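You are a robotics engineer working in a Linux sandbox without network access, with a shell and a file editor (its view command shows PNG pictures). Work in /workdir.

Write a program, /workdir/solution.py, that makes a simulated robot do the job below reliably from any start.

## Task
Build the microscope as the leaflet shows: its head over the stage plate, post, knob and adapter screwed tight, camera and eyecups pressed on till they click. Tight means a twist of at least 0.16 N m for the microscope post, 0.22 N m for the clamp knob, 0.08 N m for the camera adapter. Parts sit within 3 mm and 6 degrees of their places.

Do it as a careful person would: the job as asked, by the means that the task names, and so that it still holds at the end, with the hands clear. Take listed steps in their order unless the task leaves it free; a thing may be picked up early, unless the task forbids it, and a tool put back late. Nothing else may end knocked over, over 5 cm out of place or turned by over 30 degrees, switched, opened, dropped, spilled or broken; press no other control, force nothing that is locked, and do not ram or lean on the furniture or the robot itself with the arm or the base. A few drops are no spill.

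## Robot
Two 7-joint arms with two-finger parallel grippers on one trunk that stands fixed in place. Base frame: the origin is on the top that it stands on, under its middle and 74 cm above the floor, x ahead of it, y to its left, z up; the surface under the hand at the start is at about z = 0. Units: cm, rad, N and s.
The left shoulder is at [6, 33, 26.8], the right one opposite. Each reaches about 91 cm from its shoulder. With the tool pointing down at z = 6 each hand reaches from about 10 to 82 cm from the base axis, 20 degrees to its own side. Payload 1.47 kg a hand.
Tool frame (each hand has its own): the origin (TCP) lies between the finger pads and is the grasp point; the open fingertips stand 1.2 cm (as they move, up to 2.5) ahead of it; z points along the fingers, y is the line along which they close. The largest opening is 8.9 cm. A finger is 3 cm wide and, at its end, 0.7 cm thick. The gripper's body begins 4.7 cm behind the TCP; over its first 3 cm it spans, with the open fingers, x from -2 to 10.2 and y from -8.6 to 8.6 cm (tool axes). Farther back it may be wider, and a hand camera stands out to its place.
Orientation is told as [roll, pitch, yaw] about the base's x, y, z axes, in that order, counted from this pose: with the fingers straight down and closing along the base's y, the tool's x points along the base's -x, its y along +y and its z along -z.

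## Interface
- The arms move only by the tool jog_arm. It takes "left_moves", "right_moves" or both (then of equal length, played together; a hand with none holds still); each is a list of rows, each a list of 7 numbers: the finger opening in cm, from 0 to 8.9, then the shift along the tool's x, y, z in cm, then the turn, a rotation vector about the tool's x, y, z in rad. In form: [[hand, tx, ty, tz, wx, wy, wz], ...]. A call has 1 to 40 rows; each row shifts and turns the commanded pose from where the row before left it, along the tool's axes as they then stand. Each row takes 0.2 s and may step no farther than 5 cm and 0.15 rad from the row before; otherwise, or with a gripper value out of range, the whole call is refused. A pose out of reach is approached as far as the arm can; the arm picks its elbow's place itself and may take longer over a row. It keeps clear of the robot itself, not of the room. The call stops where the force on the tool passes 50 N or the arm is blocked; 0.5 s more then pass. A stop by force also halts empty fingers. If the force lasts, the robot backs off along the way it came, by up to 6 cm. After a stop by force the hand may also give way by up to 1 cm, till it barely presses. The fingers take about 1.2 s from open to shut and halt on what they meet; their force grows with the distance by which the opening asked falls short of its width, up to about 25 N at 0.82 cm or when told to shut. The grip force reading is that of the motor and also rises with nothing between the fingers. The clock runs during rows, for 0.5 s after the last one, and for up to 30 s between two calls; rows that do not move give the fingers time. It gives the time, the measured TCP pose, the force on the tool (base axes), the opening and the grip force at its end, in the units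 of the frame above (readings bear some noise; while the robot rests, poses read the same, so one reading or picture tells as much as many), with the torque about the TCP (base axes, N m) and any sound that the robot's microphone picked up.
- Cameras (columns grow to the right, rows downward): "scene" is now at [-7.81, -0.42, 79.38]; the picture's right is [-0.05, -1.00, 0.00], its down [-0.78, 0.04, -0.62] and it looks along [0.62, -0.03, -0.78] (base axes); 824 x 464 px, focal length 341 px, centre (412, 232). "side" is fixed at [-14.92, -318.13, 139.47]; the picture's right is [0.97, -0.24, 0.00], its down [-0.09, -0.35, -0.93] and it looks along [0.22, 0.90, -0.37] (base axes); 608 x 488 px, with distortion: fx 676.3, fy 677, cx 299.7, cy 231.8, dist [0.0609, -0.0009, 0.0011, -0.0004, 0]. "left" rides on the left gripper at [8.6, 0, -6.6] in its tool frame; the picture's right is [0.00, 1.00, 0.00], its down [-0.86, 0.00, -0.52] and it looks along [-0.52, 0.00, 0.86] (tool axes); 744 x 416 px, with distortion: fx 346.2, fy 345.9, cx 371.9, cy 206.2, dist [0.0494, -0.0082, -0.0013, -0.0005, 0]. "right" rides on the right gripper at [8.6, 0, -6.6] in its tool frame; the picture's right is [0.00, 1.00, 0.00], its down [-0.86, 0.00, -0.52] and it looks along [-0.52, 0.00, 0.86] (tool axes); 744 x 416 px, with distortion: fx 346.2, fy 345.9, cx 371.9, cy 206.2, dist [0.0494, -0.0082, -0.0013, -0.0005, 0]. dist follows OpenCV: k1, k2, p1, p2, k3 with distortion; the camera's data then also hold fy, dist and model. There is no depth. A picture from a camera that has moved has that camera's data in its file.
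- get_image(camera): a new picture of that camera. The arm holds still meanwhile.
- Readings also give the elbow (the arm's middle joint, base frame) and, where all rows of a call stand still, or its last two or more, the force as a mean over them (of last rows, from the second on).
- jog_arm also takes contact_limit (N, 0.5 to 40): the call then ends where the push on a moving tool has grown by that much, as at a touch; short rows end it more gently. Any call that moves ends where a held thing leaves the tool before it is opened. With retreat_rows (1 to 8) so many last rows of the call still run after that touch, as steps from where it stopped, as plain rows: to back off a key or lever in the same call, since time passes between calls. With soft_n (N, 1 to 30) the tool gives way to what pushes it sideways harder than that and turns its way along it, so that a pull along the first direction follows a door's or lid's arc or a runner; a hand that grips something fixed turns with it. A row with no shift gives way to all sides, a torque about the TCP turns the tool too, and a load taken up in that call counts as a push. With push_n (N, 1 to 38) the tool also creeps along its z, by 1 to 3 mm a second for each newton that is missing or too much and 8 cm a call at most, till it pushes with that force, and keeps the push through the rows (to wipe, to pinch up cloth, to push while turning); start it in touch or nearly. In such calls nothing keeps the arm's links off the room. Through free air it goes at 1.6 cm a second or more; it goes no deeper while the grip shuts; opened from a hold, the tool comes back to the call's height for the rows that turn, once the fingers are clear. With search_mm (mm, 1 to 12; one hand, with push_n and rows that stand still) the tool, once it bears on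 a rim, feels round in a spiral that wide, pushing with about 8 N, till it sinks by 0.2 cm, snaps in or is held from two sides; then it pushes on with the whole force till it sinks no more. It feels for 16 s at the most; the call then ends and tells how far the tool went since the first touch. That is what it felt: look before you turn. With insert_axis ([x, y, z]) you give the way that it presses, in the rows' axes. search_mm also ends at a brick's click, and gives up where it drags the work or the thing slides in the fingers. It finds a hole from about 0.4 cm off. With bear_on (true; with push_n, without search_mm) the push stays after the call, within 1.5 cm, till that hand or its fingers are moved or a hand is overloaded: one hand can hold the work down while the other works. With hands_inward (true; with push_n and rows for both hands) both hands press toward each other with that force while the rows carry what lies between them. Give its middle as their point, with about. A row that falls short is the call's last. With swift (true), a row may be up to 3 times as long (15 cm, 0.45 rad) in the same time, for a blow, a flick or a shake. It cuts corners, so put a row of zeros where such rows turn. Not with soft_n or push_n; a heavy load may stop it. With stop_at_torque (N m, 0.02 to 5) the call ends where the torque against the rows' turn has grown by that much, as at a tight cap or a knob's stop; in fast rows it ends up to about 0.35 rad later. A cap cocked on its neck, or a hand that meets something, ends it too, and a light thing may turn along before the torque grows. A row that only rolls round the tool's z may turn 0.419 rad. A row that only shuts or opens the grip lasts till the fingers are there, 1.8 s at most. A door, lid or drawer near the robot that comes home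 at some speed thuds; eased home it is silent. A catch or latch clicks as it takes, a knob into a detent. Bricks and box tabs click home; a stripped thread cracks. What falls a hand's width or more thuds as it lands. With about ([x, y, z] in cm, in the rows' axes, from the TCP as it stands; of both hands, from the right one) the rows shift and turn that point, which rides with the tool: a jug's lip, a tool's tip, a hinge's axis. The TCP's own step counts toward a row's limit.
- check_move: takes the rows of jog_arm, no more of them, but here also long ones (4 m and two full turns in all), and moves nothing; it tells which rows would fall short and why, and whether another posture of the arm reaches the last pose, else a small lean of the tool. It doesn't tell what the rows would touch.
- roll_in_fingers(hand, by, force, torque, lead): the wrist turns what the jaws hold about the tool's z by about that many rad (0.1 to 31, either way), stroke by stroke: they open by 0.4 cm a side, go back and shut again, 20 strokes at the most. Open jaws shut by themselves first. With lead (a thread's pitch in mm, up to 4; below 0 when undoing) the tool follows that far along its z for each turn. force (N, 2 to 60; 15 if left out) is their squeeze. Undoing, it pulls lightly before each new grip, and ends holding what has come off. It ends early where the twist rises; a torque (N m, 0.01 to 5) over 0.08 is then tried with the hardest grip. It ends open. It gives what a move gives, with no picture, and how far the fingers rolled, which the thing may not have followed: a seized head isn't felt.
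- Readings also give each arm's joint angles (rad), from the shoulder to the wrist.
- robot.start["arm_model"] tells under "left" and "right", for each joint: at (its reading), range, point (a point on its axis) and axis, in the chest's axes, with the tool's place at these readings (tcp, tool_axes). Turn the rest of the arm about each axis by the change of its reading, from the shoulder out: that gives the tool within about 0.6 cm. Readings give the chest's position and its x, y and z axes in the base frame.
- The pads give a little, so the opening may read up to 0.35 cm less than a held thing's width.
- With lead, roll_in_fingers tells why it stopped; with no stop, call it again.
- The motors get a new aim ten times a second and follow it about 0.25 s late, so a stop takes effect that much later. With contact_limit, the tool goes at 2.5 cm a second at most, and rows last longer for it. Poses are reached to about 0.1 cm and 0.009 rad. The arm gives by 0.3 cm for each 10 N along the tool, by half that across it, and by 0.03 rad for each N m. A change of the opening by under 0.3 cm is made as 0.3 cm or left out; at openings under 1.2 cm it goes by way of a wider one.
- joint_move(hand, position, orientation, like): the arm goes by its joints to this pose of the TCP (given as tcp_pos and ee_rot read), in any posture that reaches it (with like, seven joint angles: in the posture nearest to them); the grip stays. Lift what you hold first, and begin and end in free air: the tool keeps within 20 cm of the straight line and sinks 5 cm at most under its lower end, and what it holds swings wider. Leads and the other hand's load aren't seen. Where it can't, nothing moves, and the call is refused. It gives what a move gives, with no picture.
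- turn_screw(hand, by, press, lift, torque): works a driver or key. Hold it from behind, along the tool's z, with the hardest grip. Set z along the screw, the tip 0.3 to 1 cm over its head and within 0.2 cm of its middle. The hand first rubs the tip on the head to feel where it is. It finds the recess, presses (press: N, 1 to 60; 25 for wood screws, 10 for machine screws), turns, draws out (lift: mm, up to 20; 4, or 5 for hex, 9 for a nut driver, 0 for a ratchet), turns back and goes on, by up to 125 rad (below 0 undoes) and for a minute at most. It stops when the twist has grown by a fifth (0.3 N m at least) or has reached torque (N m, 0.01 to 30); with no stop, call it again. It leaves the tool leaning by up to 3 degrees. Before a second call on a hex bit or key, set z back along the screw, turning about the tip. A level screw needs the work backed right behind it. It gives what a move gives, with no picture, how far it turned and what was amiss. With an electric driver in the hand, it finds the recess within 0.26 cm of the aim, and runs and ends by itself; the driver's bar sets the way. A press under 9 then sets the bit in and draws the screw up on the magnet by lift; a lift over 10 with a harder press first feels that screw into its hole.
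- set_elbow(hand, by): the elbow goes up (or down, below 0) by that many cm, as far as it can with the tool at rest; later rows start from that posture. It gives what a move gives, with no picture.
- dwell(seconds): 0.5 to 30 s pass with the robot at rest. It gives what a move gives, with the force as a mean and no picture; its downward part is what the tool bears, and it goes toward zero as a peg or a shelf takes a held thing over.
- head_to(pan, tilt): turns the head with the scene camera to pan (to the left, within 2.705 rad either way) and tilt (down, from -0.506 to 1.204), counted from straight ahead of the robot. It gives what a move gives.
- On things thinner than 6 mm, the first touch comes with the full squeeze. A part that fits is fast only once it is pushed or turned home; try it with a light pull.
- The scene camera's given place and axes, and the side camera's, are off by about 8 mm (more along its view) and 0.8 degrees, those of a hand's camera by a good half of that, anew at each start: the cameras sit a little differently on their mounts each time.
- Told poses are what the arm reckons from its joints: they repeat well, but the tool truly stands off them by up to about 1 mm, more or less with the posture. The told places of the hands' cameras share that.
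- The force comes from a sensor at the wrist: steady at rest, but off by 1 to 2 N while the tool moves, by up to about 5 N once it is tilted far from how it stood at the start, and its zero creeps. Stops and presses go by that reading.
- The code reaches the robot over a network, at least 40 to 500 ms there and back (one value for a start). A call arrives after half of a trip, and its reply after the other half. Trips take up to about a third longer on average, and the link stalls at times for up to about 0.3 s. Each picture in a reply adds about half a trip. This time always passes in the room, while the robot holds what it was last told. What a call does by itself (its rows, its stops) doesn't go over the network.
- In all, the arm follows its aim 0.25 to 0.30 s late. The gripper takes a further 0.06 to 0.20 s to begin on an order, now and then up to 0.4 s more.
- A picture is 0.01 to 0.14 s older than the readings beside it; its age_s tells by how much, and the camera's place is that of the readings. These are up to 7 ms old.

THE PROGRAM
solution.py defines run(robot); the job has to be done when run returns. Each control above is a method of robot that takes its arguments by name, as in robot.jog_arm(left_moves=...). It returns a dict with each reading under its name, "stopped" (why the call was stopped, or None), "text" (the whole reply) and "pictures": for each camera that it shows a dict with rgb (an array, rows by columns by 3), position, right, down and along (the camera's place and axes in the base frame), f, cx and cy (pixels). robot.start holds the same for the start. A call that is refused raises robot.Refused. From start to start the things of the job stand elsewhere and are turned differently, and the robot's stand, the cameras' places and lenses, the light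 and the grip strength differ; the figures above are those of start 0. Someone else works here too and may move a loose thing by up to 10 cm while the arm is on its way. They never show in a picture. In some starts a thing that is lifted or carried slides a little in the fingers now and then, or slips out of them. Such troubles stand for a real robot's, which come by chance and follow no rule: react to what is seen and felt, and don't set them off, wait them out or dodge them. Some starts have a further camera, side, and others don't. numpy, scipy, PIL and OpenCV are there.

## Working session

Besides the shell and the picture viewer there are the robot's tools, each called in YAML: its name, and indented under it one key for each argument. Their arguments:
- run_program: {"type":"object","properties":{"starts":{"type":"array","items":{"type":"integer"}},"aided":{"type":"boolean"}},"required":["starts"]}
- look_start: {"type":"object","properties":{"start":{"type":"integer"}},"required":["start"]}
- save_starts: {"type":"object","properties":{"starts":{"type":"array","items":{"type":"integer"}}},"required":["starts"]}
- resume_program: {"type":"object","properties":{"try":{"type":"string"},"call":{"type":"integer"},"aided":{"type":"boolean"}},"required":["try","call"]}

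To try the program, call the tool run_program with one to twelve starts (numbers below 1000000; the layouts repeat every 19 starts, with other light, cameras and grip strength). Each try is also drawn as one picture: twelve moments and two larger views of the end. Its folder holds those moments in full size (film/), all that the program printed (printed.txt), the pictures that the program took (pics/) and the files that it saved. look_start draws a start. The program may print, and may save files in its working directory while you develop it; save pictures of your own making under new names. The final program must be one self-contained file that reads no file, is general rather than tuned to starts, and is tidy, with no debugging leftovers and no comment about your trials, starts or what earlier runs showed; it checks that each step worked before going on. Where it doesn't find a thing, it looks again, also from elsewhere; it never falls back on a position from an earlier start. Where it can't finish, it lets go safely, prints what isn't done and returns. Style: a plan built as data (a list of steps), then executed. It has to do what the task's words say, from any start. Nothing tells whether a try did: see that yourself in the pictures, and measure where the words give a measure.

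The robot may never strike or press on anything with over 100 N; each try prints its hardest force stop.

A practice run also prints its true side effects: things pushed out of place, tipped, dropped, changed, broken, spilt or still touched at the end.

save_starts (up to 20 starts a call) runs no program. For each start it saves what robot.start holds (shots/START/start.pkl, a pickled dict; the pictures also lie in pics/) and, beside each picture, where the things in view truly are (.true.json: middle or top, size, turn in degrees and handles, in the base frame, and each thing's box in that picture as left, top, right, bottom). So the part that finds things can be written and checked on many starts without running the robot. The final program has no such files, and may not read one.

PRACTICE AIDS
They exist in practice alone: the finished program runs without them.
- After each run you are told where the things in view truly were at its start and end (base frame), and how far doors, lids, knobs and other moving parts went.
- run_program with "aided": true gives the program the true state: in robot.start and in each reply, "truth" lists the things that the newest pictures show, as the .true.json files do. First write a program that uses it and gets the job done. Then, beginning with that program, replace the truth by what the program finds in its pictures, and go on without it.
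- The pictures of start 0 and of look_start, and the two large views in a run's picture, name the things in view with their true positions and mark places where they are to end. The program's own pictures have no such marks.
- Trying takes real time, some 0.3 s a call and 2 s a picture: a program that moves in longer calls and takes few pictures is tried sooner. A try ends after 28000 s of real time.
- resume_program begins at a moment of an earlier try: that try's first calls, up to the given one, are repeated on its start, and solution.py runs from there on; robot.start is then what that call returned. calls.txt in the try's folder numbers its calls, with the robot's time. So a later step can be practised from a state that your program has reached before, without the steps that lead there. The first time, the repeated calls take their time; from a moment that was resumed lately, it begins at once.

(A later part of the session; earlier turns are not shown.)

```bash
cd /workdir && cat src/i_lookout.py
```

```text
# ---------------------------------------------------------------- looking

SEEKING_ORDER = ('head', 'focus arm', 'sleeve', 'post', 'camera', 'knob', 'stage plate', 'eyepiece', 'eyepiece',
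                 'adapter', 'lamp', 'lamp', 'eyecup', 'eyecup')
# How far a built part, with all on it, may have moved since it was seen: along and about its own axes.
PLAY = {'base': (0.3, 0.3, 0.08, 0.005, 0.005, 0.03), 'focus arm': (0.06, 0.06, 0.04, 0.012, 0.012, 0.04),
        'head': (0.08, 0.08, 0.04, 0.012, 0.012, 0.08)}
# How a held part may have moved between the fingers, in the tool's axes.
SMALL_SLIDES = [np.eye(4), *(slide for s in (-1, 1) for slide in (pose(s * 0.7 * X), pose(s * 0.7 * Z), turned(s * 0.15 * Y)))]
LARGE_SLIDES = [*(pose((0.7 * x, 0, 0.7 * z)) for x in range(-3, 4) for z in range(5)),
                *(turned(s * angle * Y) for s in (-1, 1) for angle in (0.3, 0.45, 0.6, 0.8))]
# Each station of a sweep: x and y of its target on the mat, and the camera's distance, heading and dip.
FIRST_SWEEP = ((0, 24, 38, PI / 2, 1.3), (-12, 24, 36, PI, 1.2), (0, 26, 38, -PI / 2, 1.3), (10, 22, 34, 0, 1.15))
SECOND_SWEEP = ((-18, 8, 34, PI, 1.3), (-12, 32, 28, 2.4, 1.2), (8, 36, 28, 0.8, 1.2), (12, 10, 28, 0, 1.3))


class Lookout:
    """Takes the hand cameras to where they see well, and keeps the bench's poses up to date."""

    def __init__(self, bench):
        self.bench = bench

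    def look_along(self, hand, target, distance, heading, dip):
        """A view from about the given direction, or None."""
        changes = [(turn, -rise) for turn in (0, 0.3, -0.3, 0.6, -0.6) for rise in (0, 0.1, 0.2)]
        tools = [vantage(target, distance, heading + turn, dip + sink) for turn, sink in changes]
        index = self.bench.go_to_any(hand, tools, np.abs(changes) @ (6, 10))
        return None if index is None else hand.look()

    def look_at(self, hand, thing, earlier=(), distance=18.0):
        """A view of a thing from a free side, unlike the sides that the `earlier` eyes see it from."""
        middle, others = thing.middle(), self.bench.solids([thing])
        points = apply(thing.T, hull_points(thing.kind)[::9])
        distance += 0.5 * np.linalg.norm(np.ptp(points, axis=0))
        tools = [vantage(middle, distance + farther, heading, dip) for farther in (0, 7)
                 for heading in np.arange(12) * PI / 6 for dip in (0.6, 0.8, 1.0, 1.25)]
        costs = []
        for tool in tools:
            eye = (tool @ CAMERA_MOUNT)[:3, 3]
            hidden = first_hit(others, eye, unit(points - eye))[0] < np.linalg.norm(points - eye, axis=1) - 0.5
            alike_view = sum(ramp(angle_between(eye - middle, other - middle), 0.9, 0.2) for other in earlier)
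            costs.append(8 * hidden.mean() + 4 * alike_view + 0.2 * np.linalg.norm(eye - middle))
        if self.bench.go_to_any(hand, tools, np.array(costs)) is None:
            raise NoWay(f'the {hand.side} hand finds no view of the {thing.kind}')
        return hand.look()

    def look_twice(self, hand, thing):
        first = self.look_at(hand, thing)
        return [first, self.look_at(hand, thing, [first.eye])]

    def look_around(self, hand, target, distance):
        """Views of a place from above, from three sides; a far place is viewed from as near as the arm gets."""
        self.bench.give_way_to(hand)
        out = (target - hand.arm.points[1]) * (1, 1, 0)
        target = target - unit(out) * max(np.linalg.norm(out) - 60, 0)
        views = [self.look_along(hand, target, distance, heading * hand.outward, 1.3) for heading in (-PI / 2, PI, PI / 2)]
        return [view for view in views if view]

    def sweep(self, hand, stations=FIRST_SWEEP):
        """Views of the hand's half of the bench."""
        side, mat = hand.outward, self.bench.one('mat').T
        views = [self.look_along(hand, apply(mat, (x, side * y + 2, 0)), distance, side * heading, dip)
                 for x, y, distance, heading, dip in stations]
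        return [view for view in views if view]

    def sweep_all(self, first, stations):
        views = []
        for hand in (first, self.bench.other(first)):
            self.bench.give_way_to(hand)
            views += self.sweep(hand, stations)
        return views

    def assume_base(self, base, berth=6.0):
        """Lays the bench out around the base; the parts, and the easel give or take `berth`, are not yet seen."""
        bench = self.bench
        base = pose((*base[:2, 3], MAT_TOP), spin(Z * yaw_of(base)))
        mat = shifted(base, -Z * MAT_TOP)
        bench.set_room(pose(mat[:3, 3]))
        bench.built['base'] = Thing('base', base, True)
        bench.things = [Thing('mat', mat), bench.built['base']]
        bench.unseen = [block('white', (-27, 24), (-42, 48), (0, 13), T=pose(mat[:3, 3])),
                        *(s.moved(pose((x, y, 0))) for x in (17.5, mat[0, 3] - 25) for y in (-berth, berth) for s in MODELS['leaflet'])]

    def seek_base_from_above(self, picture):
        scene = View(picture)
        scene.set_white(white_of([scene]))
        self.assume_base(pose(seek_base([scene], (25, -45), (80, 45), 0.5)[1][:3, 3]))

    def park_both(self):
        """Takes the hands up and aside; for an arm that stands within the easel's berth, the berth is narrowed."""
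        bench, base = self.bench, self.bench.one('base').T
        for hand in bench.hands:
            for berth in (6, 4, 2, 0):
                self.assume_base(base, berth)
                with suppress(NoWay):
                    bench.park(hand)
                    break
        self.assume_base(base)

    def calibrate_on_base(self, hand):
        """Views of the base on which the hand's camera has been calibrated, and the base's pose in them."""
        bench = self.bench
        for distance in (28, 34, 25):
            base = bench.one('base').T
            views = self.look_around(hand, apply(base, 1.3 * Z), distance)
            base, strength = calibrate(hand, views, base) if len(views) > 1 else (base, 0.0)
            note('calibrated', hand.side, len(views), base[:2, 3], yaw_of(base), strength)
            if strength > 0.4:
                return views, base
            hand.mount = np.eye(4)
            bench.park(hand)
            self.seek_base_from_above(hand.call('get_image', camera='scene')['pictures']['scene'])
        raise Trouble('the base is not to be seen')

    def find_things(self, views):
        """The things that the views show, and whether all of them are seen well enough."""
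        bench, mat = self.bench, self.bench.one('mat').T
        chart = Chart(views, mat[:2, 3] + (-30, -42), mat[:2, 3] + (25, 50), 0.25, bench.ground)
        found = [find_leaflet(views, mat)]
        known = [bench.one('base'), Thing('fixtures', mat), Thing('leaflet', found[0][1])]
        for kind in SEEKING_ORDER:
            found.append(seek_part(bench, chart, kind, known))
            if found[-1][0] < WELL_SEEN + 0.1 * (kind == 'lamp'):
                strength, T = seek_part(bench, chart, kind, known, fallen=True)
                if strength > found[-1][0] + 0.08:
                    found[-1] = strength, T
            known.append(Thing(kind, found[-1][1]))
            note('found', kind, known[-1].T[:3, 3], found[-1][0])
        return known[1:], min(strength for strength, _ in found) >= SEEN

    def survey(self, picture):
        """Finds the base, calibrates both hand cameras on it, and finds the leaflet and the parts."""
        bench, views, bases = self.bench, [], []
        self.seek_base_from_above(picture)
        self.park_both()
        for hand in bench.hands:
            base_views, base = self.calibrate_on_base(hand)
            bases.append(base)
            hand.bias = (bases[0] - base)[:3, 3]
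            self.assume_base(bases[0])
            views += base_views + self.sweep(hand)
        things, sure = self.find_things(views)
        if not sure:
            things, _ = self.find_things(views + self.sweep_all(hand, SECOND_SWEEP))
        bench.things, bench.unseen = bench.things + things, []

    def refit(self, thing, views):
        """Corrects a part's pose by close views; returns how well it is seen."""
        others = self.bench.solids([thing])
        if thing.sunk:
            freedom = freedom_on_ground(thing.kind, thing.T, 0.3, *((0.08, 0.005, 0.005) if thing.built else (0.5, 0.1, 0.1)))
            T, strength = fit(views, MODELS[thing.kind], thing.T, freedom, others, (8, 4, 2))
        else:
            T, strength = max((fit_loose(views, thing.kind, start, others, shift=0.4)
                               for start in leanings(self.bench, thing.kind, thing.T)), key=lambda f: f[1])
        note('refit', thing.kind, (T - thing.T)[:3, 3], 'up', T[2, :3], strength)
        if strength >= SEEN:
            thing.T = T
        return strength

    def is_gone(self, thing, view):
        """Whether a view that should show a part shows that it is no longer in its place."""
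        others = self.bench.solids([thing])
        if hidden_share(view, thing, others) > 0.6:
            return False
        shifts = thing.T[:3, :3].T @ swing(Z, thing.middle() - view.eye) * (0.3, 0.3, 0.03)
        T, strength = fit([view], MODELS[thing.kind], thing.T, np.vstack([shifts, np.zeros((3, 3))]), others)
        note('there', thing.kind, (T - thing.T)[:3, 3], strength)
        return strength < 0.15 or gap(T, thing.T)[0] > 0.45

    def seek_near(self, thing, views, reach, middle=None):
        """How well a part is seen at its likeliest place within `reach` of where it was, and its pose there."""
        bench, middle = self.bench, thing.middle()[:2] if middle is None else middle
        known = [other for other in bench.things if other is not thing and other.kind != 'mat']
        chart = Chart(views, middle - reach, middle + reach, 0.25, bench.ground, bench.solids([thing]))
        strength, T = seek_part(bench, chart, thing.kind, known, fallen=True)
        note('seek', thing.kind, None if T is None else T[:3, 2:].T, strength)
        return strength, T

    def find_again(self, thing, hand):
        """Looks for a part that has moved or fallen: first around where it was, then over the whole bench."""
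        bench, target = self.bench, np.r_[thing.middle()[:2], 1.0]
        thing.T, thing.sunk = pose(target * (1, 1, 0)) @ all_rests(thing.kind)[0], 0.0
        bench.unseen = [block('white', (-14, 14), (-14, 14), (0, 12), T=pose(target))]
        try:
            views = self.look_around(hand, target, 34)
            strength, T = self.seek_near(thing, views, 17) if views else (0.0, None)
            for stations, enough in ((FIRST_SWEEP, WELL_SEEN), (SECOND_SWEEP, SEEN)):
                if strength < enough:
                    views += self.sweep_all(hand, stations)
                    strength, T = self.seek_near(thing, views, 48, bench.one('mat').T[:2, 3])
        finally:
            bench.unseen = []
        if strength < SEEN:
            raise Trouble(f'the {thing.kind} is not to be found')
        thing.T = T

    def examine(self, hand, thing):
        """Finds a loose part's exact pose from two close views, and returns them."""
        for _ in range(2):
            self.bench.give_way_to(hand)
            views = self.look_twice(hand, thing)
            strength = self.refit(thing, views)
            if strength < PLAINLY_SEEN and not thing.sunk:
                other_strength, T = self.seek_near(thing, views, 13)
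                if other_strength > max(strength + 0.05, SEEN):
                    thing.T = T
                    strength = self.refit(thing, views)
            if strength >= SEEN:
                thing.T = right_end_up(thing, views, self.bench.solids([thing]))
                return views
            self.find_again(thing, hand)
        raise Trouble(f'the {thing.kind} is not seen clearly')

    def refit_microscope(self, views, place):
        """Corrects the poses of all that is built, as they show around a place; returns how well they are seen."""
        bench = self.bench
        names = [name for name in PLAY if name in bench.built]
        groups, play = [bench.riders(name) for name in names], np.array([PLAY[name] for name in names])
        groups = [[thing for thing in group if thing not in upper] for group, upper in zip(groups, [*groups[1:], []])]
        frames = [pose(place), *(group[0].T for group in groups[1:])]
        bodies = [([s.moved(inverse(frame)) for thing in group for s in thing.solids()], bench.solids(group))
                  for frame, group in zip(frames, groups)]

        def poses(values):
            chain, move = [], np.eye(4)
            for frame, change in zip(frames, values.reshape(-1, 6) * play):
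                chain.append(move @ nudged(frame, change))
                move = chain[-1] @ inverse(frame)
            return chain

        values, strength = fit_linked(views, bodies, poses, play.size, (14, 8, 4, 2))
        note('microscope', values.reshape(-1, 6) * play * (1, 1, 1, 57.3, 57.3, 57.3), strength)
        if strength >= SEEN:
            found = poses(values)
            level = pose(found[0][:3, 3], spin(Z * yaw_of(found[0]))) @ inverse(found[0])
            for group, frame, T in zip(groups, frames, found):
                for thing in group:
                    thing.T = level @ T @ inverse(frame) @ thing.T
        return strength

    def review(self, hand, thing):
        """Views of a part on the microscope, by which all that is built has been placed anew, even if it was moved."""
        bench, base = self.bench, self.bench.built['base'].T
        views = self.look_twice(hand, thing)
        if self.refit_microscope(views, thing.middle()) < WELL_SEEN:
            views += self.look_around(hand, base[:3, 3], 42)
            found = seek_base(views, base[:2, 3] - 25, base[:2, 3] + 25, 0.3)[1]
            for rider in bench.riders('base'):
                rider.T = found @ inverse(base) @ rider.T
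            self.refit_microscope(views, found[:3, 3])
        return views

    def sight_seat(self, step, view, held):
        """The pose of a seat as one close view shows it: by the built solids around its mouth, then by its host alone."""
        bench, seat = self.bench, self.bench.seat_of(step)
        T = mouth = pose(apply(seat, step.depth * Z))
        for things, slack in ((list(bench.built.values()), 0.3), ([bench.built[step.host]], 0.1)):
            solids = [s.moved(inverse(mouth)) for thing in things for s in thing.solids() if s.distance(mouth[:3, 3]) < 10]
            others, freedom = [*bench.solids(things), *held.solids()], np.diag([slack, slack, 0.08, 0, 0, 0])[:, :3]
            found, strength = fit([view], solids, T, freedom, others, (8, 4, 2) if slack > 0.1 else (3, 2))
            if strength < WELL_SEEN and slack > 0.1:
                found, strength = max((fit([view], solids, shifted(T, 0.5 * np.array(by)), freedom, others, (8, 4, 2))
                                       for by in (0 * X, X, -X, Y, -Y)), key=lambda f: f[1])
            note('sight', (found - mouth)[:3, 3], strength)
            T = found if strength >= SEEN else T
        return T @ inverse(mouth) @ seat

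    def refit_load(self, hand, view):
        """Corrects how the held part sits between the fingers, where it may have slid or tipped; False if it isn't seen.

        One view tells distance poorly, so a small change along the line of sight is not believed.
        """
        thing, grip = hand.load, hand.grip
        if thing.kind in GIVE:
            return True
        at, axes = grip[:3, 3], grip[:3, :3].T
        shifts = [np.r_[axis * size, 0, 0, 0] for axis, size in zip(axes, (0.3, 0.05, 0.3))]
        turns = [np.r_[np.cross(at, axis), axis] * size for axis, size in zip(axes, (0.01, 0.06, 0.01))]
        was, freedom = view.tool @ inverse(grip), np.transpose(shifts + turns)
        T, strength = fit([view], MODELS[thing.kind], was, freedom, (), (4, 3, 2))
        for slides in (SMALL_SLIDES, LARGE_SLIDES):
            fits = [fit([view], MODELS[thing.kind], view.tool @ slide @ inverse(grip), freedom, (), (12, 6, 3, 2)) for slide in slides]
            note('load fits', strength, np.sort([f[1] for f in fits])[::-1][:5])
            T, strength = max([(T, strength), *(f for f in fits if f[1] > max(strength + 0.1, 0.27))], key=lambda f: f[1])
            if strength >= WELL_SEEN:
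                break
        moved, sight = apply(T, at) - apply(was, at), unit(apply(was, at) - view.eye)
        T = shifted(T, -sight * (moved @ sight) * ramp(np.linalg.norm(moved), 0.45, 0.25))
        note('load', thing.kind, (inverse(view.tool) @ T @ grip)[:3, 3], spin_vector((inverse(view.tool) @ T @ grip)[:3, :3]), 'sight', moved @ sight, strength)
        if strength >= SEEN:
            hand.grip = inverse(T) @ view.tool
        return strength >= SEEN

    def seat_error(self, step, thing, views):
        """Fits a part at its seat; returns how well it is seen there, and its shift and turn from the seat."""
        bench = self.bench
        seat, others = bench.seat_of(step), bench.solids([thing])
        T, strength = fit(views, MODELS[thing.kind], seat, freedom_on_ground(thing.kind, seat, 0.3, 0.3, 0.05, 0.1), others)
        error = inverse(seat) @ T
        note('seated', step.name, error[:3, 3], spin_vector(error[:3, :3]) * 57.3, strength)
        return strength, error[:3, 3], spin_vector(error[:3, :3])
```

```bash
cd /workdir && cat src/g_grips.py
```

```text
# ---------------------------------------------------------------- grips

SPREADS = (1.4, 0.8)
APPROACH = 7.0
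LIFT = 5.0
REGRIP_COST, SPARE_COST = 2.5, 6.0
SLACK = 0.4  # a part may be let go this far over the ground, where the fingers come down first
GIVE = {'eyecup': 1.7}
LAMP_BEAM = unit((0.63, 0, -0.77))


@dataclass(frozen=True, eq=False)
class Grip:
    """The tool's pose in a part's frame, the part's width there, and how little the grip is liked.

    `roll` is the turn about the part's own axis that the closing fingers will take out.
    """
    T: np.ndarray
    width: float
    cost: float
    roll: float = 0.0

    @property
    def closed(self):
        return Grip(turned(-Z * self.roll) @ self.T, self.width, self.cost)

    @property
    def axial(self):
        return self.T[2, 2] < -0.999


def pinch(width, lean, corner, x, z, cost=0.0, frame=np.eye(4)):
    """The two grips, camera ahead and behind, whose fingers lean from the z axis of a frame in the part by `lean`.

    They close along the frame's y. The point of the fingertips' edge that is `corner` off its middle (above 0: the
    upper side) lies at x and z.
    """
    T = frame @ pose((x, 0, z), spin(Y * lean) @ TOOL_DOWN) @ pose((-corner, 0, -fingertip(width)))
    return [Grip(T @ turned(Z * flip), width, cost) for flip in (0, PI)]


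def round_grips(width, tip, low, leans, liked=0.0):
    """Grips on a round part from straight above, tips at height `tip`, and leaning, their low corner at `low`."""
    return [pinch(width, 0, 0, 0, tip, liked)[0],
            *(grip for lean in leans for grip in pinch(width, lean, -1.5, max(0.25, 1.4 - 1.7 * lean), low, 0.3 + lean))]


def lamp_grips():
    """From above on the head and slanted on the foot, for the socket; the others free a lamp from a tight place."""
    grips = pinch(1.8, 0, 0, 1.9, 5.2, 1.0)
    for side in (turned(Z * PI / 2), turned(-Z * PI / 2)):
        for lean, z in ((0.5, 2.5), (0.65, 2.8), (0.8, 3.1), (0.95, 3.3)):
            grips += pinch(1.17, lean, 1.5, -0.42, z, 1.5 * abs(lean - 0.8), side)
        for x, shallow in ((-0.42, 1.0), (-0.15, 2.0), (0.18, 4.0)):
            for lean, corner, z, cost in ((1.0, 1.5, 1.6, 1), (1.3, 1.5, 3.3, 0), (1.3, 1.5, 1.8, 1), (PI / 2, 0, 2.1, 0),
                                          (PI / 2, 0, 3.3, 0.5), (PI / 2, 0, 0.3, 1), (1.85, -1.5, 0.6, 0),
                                          (1.85, -1.5, 1.9, 0.5), (2.2, -1.5, 0.9, 0.5), (2.2, -1.5, 2.2, 1)):
                grips += pinch(1.17, lean, corner, x, z, shallow + cost, side)
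        for lean, corner, z in ((1.2, 1.5, 7.0), (PI / 2, 0, 6.0), (1.95, -1.5, 5.0)):
            grips += pinch(3.35, lean, corner, -0.45, z, 4.0, pose(X * 1.42) @ side)
    for up in (Y, -Y):
        head = pose((1.61, 0, 6.66), np.c_[np.cross(LAMP_BEAM, up), LAMP_BEAM, up])
        for outward in (0, 0.7):
            for z, cost in ((-0.55, 3.0), (-0.3, 5.0)):
                grips += pinch(2.58, 0, 0, outward * up[1], z, cost, head)
    return grips


def focus_arm_grips():
    """Across the focus knobs, from the collar to the block's front, across the block's top, and across the collar."""
    grips = pinch(3.8, 0, 0, 3.25, 5.05, 3.0)
    for lean in (0, -0.3, 0.3, -0.6, 0.6):
        sin, cos, cost = math.sin(lean), math.cos(lean), 2 * abs(lean)
        grips += pinch(7.26, lean, 0, 3.25 - 1.5 * sin, 3.3 - 1.5 * cos, cost)
        grips += pinch(6.82, lean, 0, -1.3 * sin, 4.3 - 1.3 * cos, 1.0 + cost, pose(X * 1.45, spin(Z * PI / 2)))
    return grips + pinch(3.94, 0, 0, -0.3, 3.0, 3.0) + pinch(3.94, -0.5, 0, 0.1, 3.3, 3.0)


GRIPS = {
    'stage plate': [pinch(5.8, 0, 0, 0, 0.38)[0], *pinch(5.8, 0.2, -1.5, 1.2, 0.12, 2.0)],
    'lamp': lamp_grips(),
    'post': [pinch(2.49, 0, 0, 0, 13.6)[0],
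             *(grip for lean in (0.75, 0.9, 1.05, 1.2) for deep, cost in ((1.4, 0), (1.05, 1.0))
               for grip in pinch(2.49, lean, 1.5, -deep, 10.5, cost + abs(lean - 0.9)))],
    'sleeve': [pinch(3.34, 0, 0, 0, 8.0, 1.0)[0],
               *(grip for lean in (0.65, 0.8, 1.0, 1.2)
                 for grip in pinch(3.34, lean, 0, -1.3 * math.sin(lean), 8.6 - 1.3 * math.cos(lean), lean))],
    'focus arm': focus_arm_grips(),
    'knob': round_grips(3.56, 0.4, 0.15, (0.25, 0.5, 0.8)),
    'head': [grip for lean in (0, -0.25, -0.5) for grip in pinch(5.8, lean, 0, -0.6, 5.4, 2 * abs(lean))],
    'adapter': round_grips(3.4, 0.6, 0.3, (0.25, 0.5, 0.8)),
    'camera': round_grips(3.94, 0.7, 0.4, (0.25, 0.5, 0.8)),
    'eyepiece': round_grips(3.08, 2.1, 2.0, (0.5, 0.65, 0.8, 0.95, 1.1), 1.0),
    'eyecup': round_grips(3.44, 0.2, 0.15, (0.5, 0.65, 0.8, 0.95, 1.1), 1.0),
}


# Where else the fingers can close on a part: its width, a point between the pads, the way they close, and the roll.
SITES = {
    'stage plate': [(5.8, 0.4 * Z, Y, 0)],
    'lamp': [*((1.17 * (math.cos(roll) + abs(math.sin(roll))), z * Z, spin(Z * roll) @ way, roll)
               for z in (0.8, 2.6) for way in (X, Y) for roll in (-0.56, -0.28, 0, 0.28, 0.56)),
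             *((1.76, (1.95, 0, 6.25), spin(LAMP_BEAM * k * PI / 6) @ Y, 0) for k in range(6))],
    'post': [(2.49, z * Z, Y, 0) for z in (5.0, 8.4, 12.0)],
    'sleeve': [(3.34, z * Z, Y, 0) for z in (3.0, 5.5, 8.0)],
    'focus arm': [(7.26, (3.25, 0, 3.3), Y, 0), (6.85, (1.45, 0, 4.0), X, 0), (6.0, (2.8, 0, 3.0), Z, 0),
                  (3.94, (0, 0, 3.0), Y, 0), (6.78, (8.42, 0, 0.9), Y, 0)],
    'knob': [(3.56, 0.9 * Z, Y, 0)],
    'head': [*((5.8, (x, 0, z), Y, 0) for x in (-1.8, 0.3) for z in (5.3, 7.5)), (5.02, 2 * Z, X, 0), (5.02, 2 * Z, Y, 0),
             *((3.6, apply(BRIDGE, y * Y), BRIDGE[:3, 0], 0) for y in (-3.2, 3.2))],
    'adapter': [(3.4, 1.45 * Z, Y, 0)],
    'camera': [(3.94, 1.85 * Z, Y, 0)],
    'eyepiece': [(3.08, 3.0 * Z, Y, 0)],
    'eyecup': [(3.44, 0.74 * Z, Y, 0)],
}


def alike(kind, T):
    """The poses in which a part looks the same as at T."""
    return np.array([T @ turned(Z * yaw) for yaw in (np.arange(24) * PI / 12 if kind in ROUND else [0.0])])


def backed(tools, distance):
    return tools @ pose((0, 0, -distance))


@cache
def spare_grips(kind):
    """Grips from all sides, for a part that lies awkwardly."""
    found = []
    for width, at, closing, roll in SITES[kind]:
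        grips = [Grip(pose(at, swing(Y, closing) @ spin(Y * lean) @ spin(Z * flip)) @ pose((x, 0, depth - fingertip(width))),
                      width, SPARE_COST + shallow + abs(x) + 3 * abs(roll), roll)
                 for lean, flip, x, (depth, shallow)
                 in product(np.arange(16) * PI / 8, (0, PI), (-1, 0, 1), ((0.3, 3.0), (0.8, 1.0), (1.5, 0.0)))]
        tools, balls = np.array([grip.T for grip in grips]), gripper_balls(width)
        room = np.min([clearance(MODELS[kind], carried(balls, backed(tools, d)), balls[:, 3], 0.0) for d in (0, 1.5, 3)], 0)
        found += [grip for grip, free in zip(grips, room > -0.08) if free]
    return found


@dataclass
class Access:
    """For each of several tool poses: its cost, the opening to come and go with, and the postures short of it."""
    cost: np.ndarray
    opening: np.ndarray
    open_joints: np.ndarray
    shut_joints: np.ndarray


def access(bench, hands, tools, width, lead, but):
    """How each hand gets at tool poses: with open fingers along the tool, and with a part along the vector `lead`."""
    def least_room(poses, opening):
        return bench.gripper_room(np.concatenate(poses), opening, but).reshape(len(poses), -1).min(0)

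    openings = np.minimum(width + np.array(SPREADS), WIDE_OPEN)
    index = np.flatnonzero(tools[:, 2, 2] < 0.1)
    index = index[least_room([tools[index]], width) > -0.06] if len(index) else index
    opening = np.zeros(len(tools))
    results = [Access(np.full(len(tools), np.inf), opening, *np.zeros((2, len(tools), 7))) for _ in hands]
    if len(index):
        near = tools[index]
        opened = np.array([least_room([backed(near, d) for d in (0, 1, 2.2, 4, APPROACH)], o) for o in openings])
        shut = least_room([shifted(near, s * lead) for s in np.linspace(0, 1, 3 + int(np.linalg.norm(lead) / 2.5))], width)
        ends = np.minimum(least_room([backed(near, APPROACH)], openings[0]), least_room([shifted(near, lead)], width))
        squeeze = np.where(opened > 0.03, 1.5 * ramp(opened, 0.8, 0.03) + np.array([[0], [0.7]]), np.inf)
        tight = squeeze.min(0) + 2 * ramp(shut, 0.1, -0.06) + ramp(ends, 2, 0.7)
        opening[index] = openings[squeeze.argmin(0)]
        free = np.isfinite(tight) & (shut > -0.06) & (ends > 0.7)
        index, tight = index[free], tight[free]
    for hand, result in zip(hands, results) if len(index) else ():
        joints, cost = bench.postures(hand, tools[index])
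        result.open_joints[index], open_cost = bench.postures(hand, backed(tools[index], APPROACH), joints)
        result.shut_joints[index], shut_cost = bench.postures(hand, shifted(tools[index], lead), joints)
        result.cost[index] = tight + np.max([cost, open_cost, shut_cost], 0)
    return results


def grip_costs(bench, kind, poses, lead, grips, but):
    """The cost of holding a part at each of the poses, as an array over grips, hands and poses."""
    variants = np.concatenate([alike(kind, T) for T in poses])
    costs, widths = np.zeros((len(grips), 2, len(poses))), np.array([grip.width for grip in grips])
    for width in np.unique(widths):
        same = np.flatnonzero(widths == width)
        results = access(bench, bench.hands, np.concatenate([variants @ grips[i].T for i in same]), width, lead, but)
        for h, result in enumerate(results):
            costs[same, h] = result.cost.reshape(len(same), len(poses), -1).min(-1)
    return costs + np.array([grip.cost / 2 for grip in grips])[:, None, None]


def free_poses(bench, thing, rest, spot_count=12):
    """Poses on level ground, with room around them, at which a part can be put down; and how cramped each is."""
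    kind, mat, base = thing.kind, bench.one('mat'), bench.one('base')
    solids = bench.solids([thing, mat, base]) + base.solids()[1:]
    spots = apply(mat.T, [(x, y, 0) for x in np.arange(-16.5, 13, 1.5) for y in np.arange(-45, 46, 1.5)])[:, :2]
    around = spots[:, None] + 2.9 * np.array([(1, 1), (1, -1), (-1, 1), (-1, -1)])
    spots = np.c_[spots, bench.ground(spots)][np.ptp(bench.ground(around), axis=1) == 0]
    room = clearance(solids, (spots + 0.3 * Z)[:, None], np.zeros(1), 9.0)
    worth, poses = np.where(room > 3, room - 0.08 * np.linalg.norm(spots[:, :2] - (50, 0), axis=1), -np.inf), []
    while spot_count and np.isfinite(worth).any():
        spot, spot_count = spots[worth.argmax()], spot_count - 1
        worth[np.linalg.norm(spots - spot, axis=1) < 6] = -np.inf
        poses += [pose(spot) @ turned(Z * yaw) @ rest
                  for yaw in ([0.0] if kind in ROUND and abs(rest[2, 2]) > 0.99 else np.arange(12) * PI / 6)]
    poses, balls = np.reshape(poses, (-1, 4, 4)), model_balls(kind)
    footprints = carried(balls, poses)[..., :2]
    heights = np.concatenate([bench.ground(footprints + 0.9 * np.array(d)) for d in ((1, 1), (-1, -1))], 1)
    room = clearance(solids, carried(balls, poses), balls[:, 3], 5.0)
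    fits = (np.ptp(heights, axis=1) == 0) & (room > 0.9)
    return poses[fits], 2 * ramp(room[fits], 5, 0.9)


@dataclass
class Leg:
    """A leg of a part's way: the hand and grip that take it, and the pose that it is brought to, in a seat or free."""
    cost: float
    thing: Thing
    hand: Hand = None
    grip: Grip = None
    T: np.ndarray = None
    in_seat: bool = False


def way_out(thing):
    """The straight way on which a part is lifted from where it is."""
    return thing.T[:3, 2] * (thing.sunk + 1.5) if thing.sunk else LIFT * Z


def taking_costs(bench, thing, but=(), spare=False):
    """The cost of taking a part from where it is, as an array over its usual or its spare grips, and hands."""
    grips = spare_grips(thing.kind) if spare else GRIPS[thing.kind]
    failures = np.array([[thing.failed.count((hand, grip)) for hand in bench.hands] for grip in grips])
    return grip_costs(bench, thing.kind, [thing.T], way_out(thing), grips, [thing, *but])[..., 0] + failures ** 2


def best_leg(bench, thing, costs, poses, seat_count):
    """The leg of least cost, from an array over the usual grips, hands and poses; the first poses are in the seat."""
    grip, hand, index = np.unravel_index(costs.argmin(), costs.shape)
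    return Leg(costs.min(), thing, bench.hands[hand], GRIPS[thing.kind][grip], poses[index], index < seat_count)


def fit_for(kind, rest, grips, taking):
    """The indices of the few grips with which each hand can best both take a part and put it down at a rest."""
    tools = alike(kind, rest) @ np.array([grip.closed.T for grip in grips])[:, None]

    def stays_clear(index):
        balls = gripper_balls(grips[index].width + SPREADS[-1])
        return (carried(balls, tools[index])[..., 2] - balls[:, 3]).min(1).max() > 0

    return sorted({index for costs in taking.T + 12 * ramp(tools[..., 2, 2].min(1), -0.7, 0)
                   for index in islice(filter(stays_clear, np.argsort(costs)[:np.isfinite(costs).sum()]), 4)})


def legs_aside(bench, thing, grips, taking):
    """Legs that put a part down at a free place, lying as usefully as the grips allow; the best first."""
    for rest in useful_rests(thing):
        rest = shifted(rest, SLACK * Z)
        used = fit_for(thing.kind, rest, grips, taking)
        poses, cramped = free_poses(bench, thing, rest) if used else ((), ())
        if len(poses):
            there = grip_costs(bench, thing.kind, poses, LIFT * Z, [grips[i].closed for i in used], [thing])
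            costs = taking[used, :, None] + there + cramped + REGRIP_COST
            for i, hand, index in zip(*np.unravel_index(np.argsort(costs, None)[:8], costs.shape)):
                if np.isfinite(costs[i, hand, index]):
                    yield Leg(costs[i, hand, index], thing, bench.hands[hand], grips[used[i]], poses[index])


def leg_aside(bench, thing, spare=False):
    grips = spare_grips(thing.kind) if spare else GRIPS[thing.kind]
    return next(legs_aside(bench, thing, grips, taking_costs(bench, thing, spare=spare)), Leg(np.inf, thing))


def leg_to_a_stop(bench, thing, leaving, seat_stops):
    """The first leg of the best way to the seat on which a part is put down for new grips.

    `leaving` holds the cost of each usual grip and hand at the seat.
    """
    grips, taking, rest = GRIPS[thing.kind], taking_costs(bench, thing), useful_rests(thing)[0]
    poses, cramped = free_poses(bench, thing, rest)
    poses, cramped = [*seat_stops, *poses], np.r_[np.ones(len(seat_stops)), cramped] + REGRIP_COST
    if not np.isfinite(taking).any() or not poses:
        return Leg(np.inf, thing)
    liked = [i for i, grip in enumerate(grips) if grip.cost <= 1 and grip.T[2, 2] < -0.5]
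    used = sorted({*fit_for(thing.kind, rest, grips, taking), *liked})
    there = np.full((*taking.shape, len(poses)), np.inf)
    there[used] = grip_costs(bench, thing.kind, poses, LIFT * Z, [grips[i] for i in used], [thing])
    exits = leaving
    for _ in range(3):
        onward = there + cramped + (there + exits[..., None]).min((0, 1))
        exits = np.minimum(leaving, onward.min(-1))
    return best_leg(bench, thing, taking[..., None] + onward, poses, len(seat_stops))


def leg_to_hold(bench, things, axial):
    """The best hand and grip for holding one of the things where it is."""
    legs = []
    for thing in things:
        costs = taking_costs(bench, thing)
        costs[[axial and not grip.axial for grip in GRIPS[thing.kind]]] = np.inf
        legs.append(best_leg(bench, thing, costs[..., None], [thing.T], 1))
    return min(legs, key=lambda leg: leg.cost)


def leg_to_make_room(bench, things, spare=False):
    """The best leg that moves aside a loose part which hinders the fingers at the things; its cost is net of the gain."""
    hindered = min(20.0, *(taking_costs(bench, thing, spare=spare).min() for thing in things))
    legs = [Leg(np.inf, things[0])]
    for thing in things if hindered > 5 else ():
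        for other in bench.loose():
            if other is not thing and np.linalg.norm(other.middle() - thing.middle()) < 17:
                gain = hindered - taking_costs(bench, thing, [other], spare).min()
                if gain > 3:
                    legs.append(leg_aside(bench, other))
                    legs[-1].cost -= gain + REGRIP_COST
    return min(legs, key=lambda leg: leg.cost)


def next_leg(bench, things, goal, lead, axial):
    """The next leg in bringing one of the things to a seat; with `axial`, the last grip must lie along its axis.

    The more awkward the plain ways are, the more kinds of way are weighed.
    """
    def best():
        return min(legs, key=lambda leg: leg.cost)

    kind = things[0].kind
    leaving = grip_costs(bench, kind, [goal], lead, GRIPS[kind], things)[..., 0]
    leaving[[axial and not grip.axial for grip in GRIPS[kind]]] = np.inf
    legs = [best_leg(bench, thing, (taking_costs(bench, thing) + leaving)[..., None], [goal], 1) for thing in things]
    if best().cost > 7:
        clearing = leg_to_make_room(bench, things)
        if clearing.cost < 0:
            return clearing
        seat_stops = [goal @ turned(Z * k * PI / 2) for k in (1, 2, 3) if kind == 'lamp']
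        legs += [leg_to_a_stop(bench, thing, leaving, seat_stops) for thing in things]
    if best().cost > 18 and np.isfinite(leaving).any():
        legs += [leg_aside(bench, thing, spare=True) for thing in things]
        for leg in legs[-len(things):]:
            leg.cost += leaving.min() + 2 * REGRIP_COST
    return best() if best().cost < np.inf else leg_to_make_room(bench, things, spare=True)
```

```bash
cd /workdir && cat src/f_survey.py
```

```text
# ---------------------------------------------------------------- finding things

MAT_COLOUR = np.array([0.425, 0.68, 0.535])
SEEN, WELL_SEEN, PLAINLY_SEEN = 0.2, 0.32, 0.52


def white_of(views):
    """How a camera reads white, judged by the green mat, since white itself may be overexposed."""
    rgb = np.vstack([view.raw[::2, ::2].reshape(-1, 3) for view in views]).astype(float)
    green = (rgb[:, 1] > 1.25 * rgb[:, 0]) & (rgb[:, 1] > 1.08 * rgb[:, 2]) & (rgb[:, 1] > 30)
    return np.percentile(rgb[green], 80, axis=0) / MAT_COLOUR if green.sum() > 200 else np.percentile(rgb, 90, axis=0)


def seek_base(views, low, high, cell):
    """The rough pose of the white base on its green mat, with a score."""
    pattern = [block('green', (-14, 14), (-16, 16), (0, MAT_TOP)), *(s.moved(pose(Z * MAT_TOP)) for s in MODELS['base'])]
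    score, T = Chart(views, low, high, cell).seek(pattern, np.arange(-0.3, 0.31, 0.05), 1)[0]
    return score, shifted(T, Z * MAT_TOP)


def calibrate(hand, views, base):
    """Finds how the hand's camera really sits, and the base's pose, from views of the base."""
    hand.white = white_of(views)
    for view in views:
        view.set_white(hand.white)
    base = seek_base(views, base[:2, 3] - 20, base[:2, 3] + 20, 0.3)[1]
    prior = np.array([0.4, 0.4, 0.4, 0.01, 0.01, 0.01, 1, 1, 0.05, 1e-3, 1e-3, 0.03])
    values, strength = np.zeros(12), 0.0
    for reach in (14, 9, 5, 3, 2):
        outlines = outlines_of(views, MODELS['base'], nudged(base, values[6:]))
        for outline in outlines:
            outline.search(nudged(base, values[6:]), reach)

        def slips(trial):
            return [o.slip(nudged(base, trial[6:]), nudged(o.view.told, trial[:6])) for o in outlines]

        values = settle(outlines, slips, max(0.7, reach / 2), prior / 2, values)
        strength = support(outlines, slips(values))
        hand.mount = nudged(np.eye(4), values[:6])
        for view in views:
            view.set_mount(hand.mount)
    return nudged(base, values[6:]), strength


def resting(kind, axes):
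    """The pose at the origin in which a model that is turned by `axes` stands on z = 0."""
    points = hull_points(kind) @ np.transpose(axes)
    return pose(-np.r_[(points.min(0) + points.max(0))[:2] / 2, points[:, 2].min()], axes)


def usual_rests(kind):
    """How a part lies when it is laid out."""
    if kind == 'lamp':
        return [resting(kind, spin(X * s * PI / 2 - s * X * 0.04)) for s in (-1, 1)]
    if kind == 'post':
        return [shifted(resting(kind, spin(Y * PI / 2)), Z * 0.45)]
    return [resting(kind, np.eye(3))]


@cache
def all_rests(kind):
    """How a part may lie after a fall: on any face of its hull that has the centre of mass over it."""
    volumes = [s.half[2] * (np.prod(s.half[:2]) - np.prod(s.half[:2] - s.wall) * bool(s.wall)) for s in MODELS[kind]]
    faces = -ConvexHull(hull_points(kind) - np.average([s.T[:3, 3] for s in MODELS[kind]], 0, volumes)).equations
    faces = faces[np.argsort(faces[:, 3])]
    ups, heights, found = faces[:, :3], faces[:, 3], []
    for up in ups[(heights[:, None] * ups @ ups.T <= heights + 1e-4).all(1)]:
        up = np.array([-math.hypot(*up[:2]), 0, up[2]]) if kind in ROUND else up
        if all(up @ other < 0.95 for other in found) and (up[2] > -0.99 or kind not in (*ENDS_ALIKE, 'lamp', 'post')):
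            found.append(up)
    return [resting(kind, swing(up, Z)) for up in found]


def useful_rests(thing):
    """How a part may be put down, the best for a new grip first: upright, or for a lamp on its side. Last, as it is."""
    best = Y * math.copysign(1, thing.T[2, 1]) if thing.kind == 'lamp' else Z
    return [*sorted(all_rests(thing.kind), key=lambda rest: -rest[2, :3] @ best), resting(thing.kind, thing.T[:3, :3])]


def freedom_on_ground(kind, T, shift, lift, tilt, turn):
    """The motions of a part at rest that a fit may use, as columns in the part's own axes."""
    back, middle = T[:3, :3].T, Thing(kind, np.eye(4)).middle()
    columns = [np.r_[back @ v, 0, 0, 0] for v in (X * shift, Y * shift, Z * lift)]
    for v in (X * tilt, Y * tilt, Z * turn):
        about = back @ v * ((1, 1, 0) if kind in ROUND else 1)
        columns.append(np.r_[np.cross(middle, about), about])
    return np.transpose(columns)


def fit_loose(views, kind, T, others, reaches=(8, 4, 2), shift=0.6):
    return fit(views, MODELS[kind], T, freedom_on_ground(kind, T, shift, 0.25, 0.1, 0.2), others, reaches)


def leanings(bench, kind, T):
    """The pose T of a part and, if it is a small one over a step in the ground, that pose tipped down the step."""
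    points = apply(T, hull_points(kind))
    heights = bench.ground(points[:, :2] + np.array([(0.6, 0.6), (-0.6, -0.6)])[:, None]).mean(0)
    uphill, middle, poses = unit(np.r_[(heights - heights.mean()) @ points[:, :2], 0]), pose(points.mean(0)), [T]
    for lean in (0.15, 0.3) if np.ptp(heights) and np.ptp(points[:, :2], axis=0).max() < 8 else ():
        leaning = middle @ turned(np.cross(uphill, Z) * lean) @ inverse(middle) @ T
        corners = apply(leaning, hull_points(kind))
        poses.append(shifted(leaning, Z * (bench.ground(corners[:, :2]) - corners[:, 2]).max()))
    return poses


@cache
def skin(kind):
    """Points spread over a model's surface, with their outward normals and their colours."""
    def distances(points):
        return np.array([s.distance(points) for s in MODELS[kind]])

    corners = hull_points(kind)
    points = np.random.default_rng(0).uniform(corners.min(0) - 0.5, corners.max(0) + 0.5, (20000, 3))
    points = points[np.abs(distances(points).min(0) - 0.25) < 0.1][:160]
    apart = distances(points)
    normals = unit(np.stack([distances(points + 0.01 * axis).min(0) - apart.min(0) for axis in (X, Y, Z)], -1))
    colours = np.array([COLOURS.index(s.colour) for s in MODELS[kind]])[apart.argmin(0)]
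    return points - normals * apart.min(0)[:, None], normals, colours


def likeness(view, shares, kind, poses):
    """For each pose, how well a picture shows a part's colours on it and lacks them just outside its outline."""
    points, normals, colours = skin(kind)
    eyes = np.einsum('nij,ni->nj', poses[:, :3, :3], view.eye - poses[:, :3, 3])
    facing, score = unit(eyes) @ normals.T, 0.0
    for out, weights, gain in ((-0.1, ramp(facing, 0, 0.5), 1.0), (0.35, ramp(np.abs(facing), 0.4, 0.1), -0.5)):
        pixels = np.clip(view.project(carried(points + out * normals, poses)), 0, view.size - 1).astype(int)
        weights = weights / np.sqrt(np.bincount(colours)[colours])
        score = score + gain * (weights * shares[colours, pixels[..., 1], pixels[..., 0]]).sum(1) / (weights.sum(1) + 0.1)
    return score


def tumbled_poses(bench, shares, kind, place):
    """Some unlike poses around a place in which a part, leaning in any way, matches its colours in some views.

    `shares` maps each view to its colours. A swarm of poses is shaken less and less, and those that match best and lie lowest are kept each time.
    """
    rng, middle = np.random.default_rng(0), Thing(kind, np.eye(4)).middle()
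    rests = np.array(all_rests(kind))[rng.integers(len(all_rests(kind)), size=1200), :3, :3]
    axes, at = spin(np.outer(rng.uniform(-PI, PI, len(rests)), Z)) @ rests, np.tile(place * (1, 1, 0), (len(rests), 1))
    for shake in (1.0, 0.8, 0.6, 0.45, 0.3, 0.2, 0.12, 0.08):
        axes = spin(rng.normal(0, 0.35 * shake, at.shape)) @ axes
        at = at + rng.normal(0, shake, at.shape) * (1.2, 1.2, 0.8)
        poses = np.tile(np.eye(4), (len(at), 1, 1))
        poses[:, :3, :3], poses[:, :3, 3] = axes, at - axes @ middle
        points = carried(skin(kind)[0][:60], poses)
        rise = np.maximum((bench.ground(points[..., :2]) - points[..., 2]).max(1) - 0.15, 0)
        at[:, 2], poses[:, 2, 3] = at[:, 2] + rise, poses[:, 2, 3] + rise
        order = np.argsort(0.035 * at[:, 2] - np.mean([likeness(view, share, kind, poses) for view, share in shares.items()], 0))
        marks = (axes[:, :, 2] if kind in ROUND else axes.reshape(-1, 9))[order[:300]]
        rivals = np.tril(np.linalg.norm(marks[:, None] - marks, axis=-1) < 0.6, -1).sum(1)
        kept = np.repeat(order[:300][rivals < 8][:50], 10)
        axes, at = axes[kept], at[kept]
    return poses[order[:300][rivals == 0][:4]]


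def shows_hole(view, T):
    """Whether a view shows the dark hole of a knob at pose T."""
    rings = apply(T, [[spin(Z * k * PI / 4) @ X * radius for k in range(8)] for radius in (0.15, 1.0)])
    middle, face = view.read(view.rgb, view.project(rings))[..., 0].mean(1)
    return unit(view.eye - T[:3, 3]) @ T[:3, 2] < -0.3 and middle < 0.55 * face


def right_end_up(thing, views, others):
    """A part's pose, or that pose turned end for end if the part is round and the views show it so."""
    kind, body = thing.kind, max(MODELS[thing.kind], key=lambda s: s.half.prod()).T
    flipped = thing.T @ body @ turned(X * PI) @ inverse(body)
    if kind == 'knob' and any(shows_hole(view, T) for view in views for T in (thing.T, flipped)):
        return flipped if any(shows_hole(view, flipped) for view in views) else thing.T
    if kind in (*ENDS_ALIKE, 'knob'):
        return flipped if thing.T[2, 2] < 0 else thing.T
    if kind not in ROUND or thing.T[2, 2] > 0.95:
        return thing.T
    fits = [fit_loose(views, kind, T, others) for T in (thing.T, flipped)]
    worth = [strength * sum(likeness(view, view.colour, kind, T[None])[0] for view in views) for T, strength in fits]
    return fits[1][0] if worth[1] > 1.05 * worth[0] else thing.T


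def overlap(a, b):
    """How deep two things reach into each other, narrow hollows counted as filled."""
    return max(-clearance([s.filled() for s in two.solids()], carried(model_balls(one.kind), one.T[None]),
                          model_balls(one.kind)[:, 3])[0] for one, two in ((a, b), (b, a)))


def hidden_share(view, thing, others=()):
    """How much of a thing lies outside a view or behind the fingers or other solids."""
    points = apply(thing.T, hull_points(thing.kind)[::5])
    depth = first_hit([*view.screens, *others], view.eye, unit(points - view.eye))[0]
    return np.mean(~view.inside(view.project(points), 10) | (depth < np.linalg.norm(points - view.eye, axis=1) - 0.5))


def best_views(views, thing, others, count=3):
    """The views that show a thing nearest and most fully."""
    return sorted(views, key=lambda view: np.linalg.norm(thing.middle() - view.eye)
                  * (1 + 4 * hidden_share(view, thing, others)))[:count]


def seek_part(bench, chart, kind, known, fallen=False):
    """How well a part is seen at its likeliest place that no known thing takes up, and its fitted pose there.

    It lies as it was laid out, unless it has `fallen`.
    """
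    found, count = [], 6 if fallen else 4
    for rest in usual_rests(kind) + all_rests(kind) * fallen:
        solids = [s.moved(rest) for s in MODELS[kind]]
        upright = kind in ROUND and abs(rest[2, 2]) > 0.9
        for score, T in chart.seek(solids, [0.0] if upright else np.arange(36) * PI / 18, 3 * count):
            found.append((score, Thing(kind, T @ rest)))
    found.sort(key=lambda f: -f[0])
    others, fitted = [s for thing in known for s in thing.solids()], [(0.0, 0.0, bench.one('mat').T @ pose((0, -40, 0)))]

    def is_free(thing, depth=0.8, among=known):
        return all(overlap(thing, other) < depth for other in among)

    def try_out(score, views, start, reaches=(6, 3, 2)):
        T, strength = fit_loose(views, kind, start, others, reaches)
        strength *= ramp(np.mean([hidden_share(view, Thing(kind, T), others) for view in views]), 0.8, 0.35)
        if is_free(Thing(kind, T), among=[o for o in known if o.built or o.kind == kind or strength < WELL_SEEN]):
            fitted.append((strength * max(score, 0) ** 0.5 * (1.15 if T[2, 2] > 0.95 else 1), strength, T))

    for score, thing in islice((f for f in found if is_free(f[1])), count):
        for start in leanings(bench, kind, thing.T):
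            try_out(score, best_views(chart.views, thing, others), start)
    places = []
    for score, thing in found:
        if not fallen or len(places) == 4 or max(fitted, key=lambda f: f[0])[1] > PLAINLY_SEEN:
            break
        if all(np.linalg.norm(thing.middle() - place) > 3 for place in places) and is_free(thing, 2.0):
            places.append(thing.middle())
            views = best_views(chart.views, thing, others)
            for start in tumbled_poses(bench, {view: chart.colours[view] for view in views}, kind, thing.middle()):
                try_out(score, views, start, (8, 6, 4, 3, 2))
    return max(fitted, key=lambda f: f[0])[1:]


def find_leaflet(views, mat):
    """How well the easel is seen at its likeliest place behind the mat, and its pose there."""
    chart = Chart(views, (5, -55), (mat[0, 3] - 5, 50), 0.6)
    behind = chart.grid[..., 0] < mat[0, 3] - 23.5
    fits = [fit(views, MODELS['leaflet'], T, freedom_on_ground('leaflet', T, 3, 0.01, 0.001, 0.1), (), (20, 10, 5, 2))
            for _, T in chart.seek(MODELS['leaflet'], np.arange(-0.5, 0.51, 0.035), 4, 3, behind)]
    return max(fits, key=lambda f: f[1])[::-1]
```

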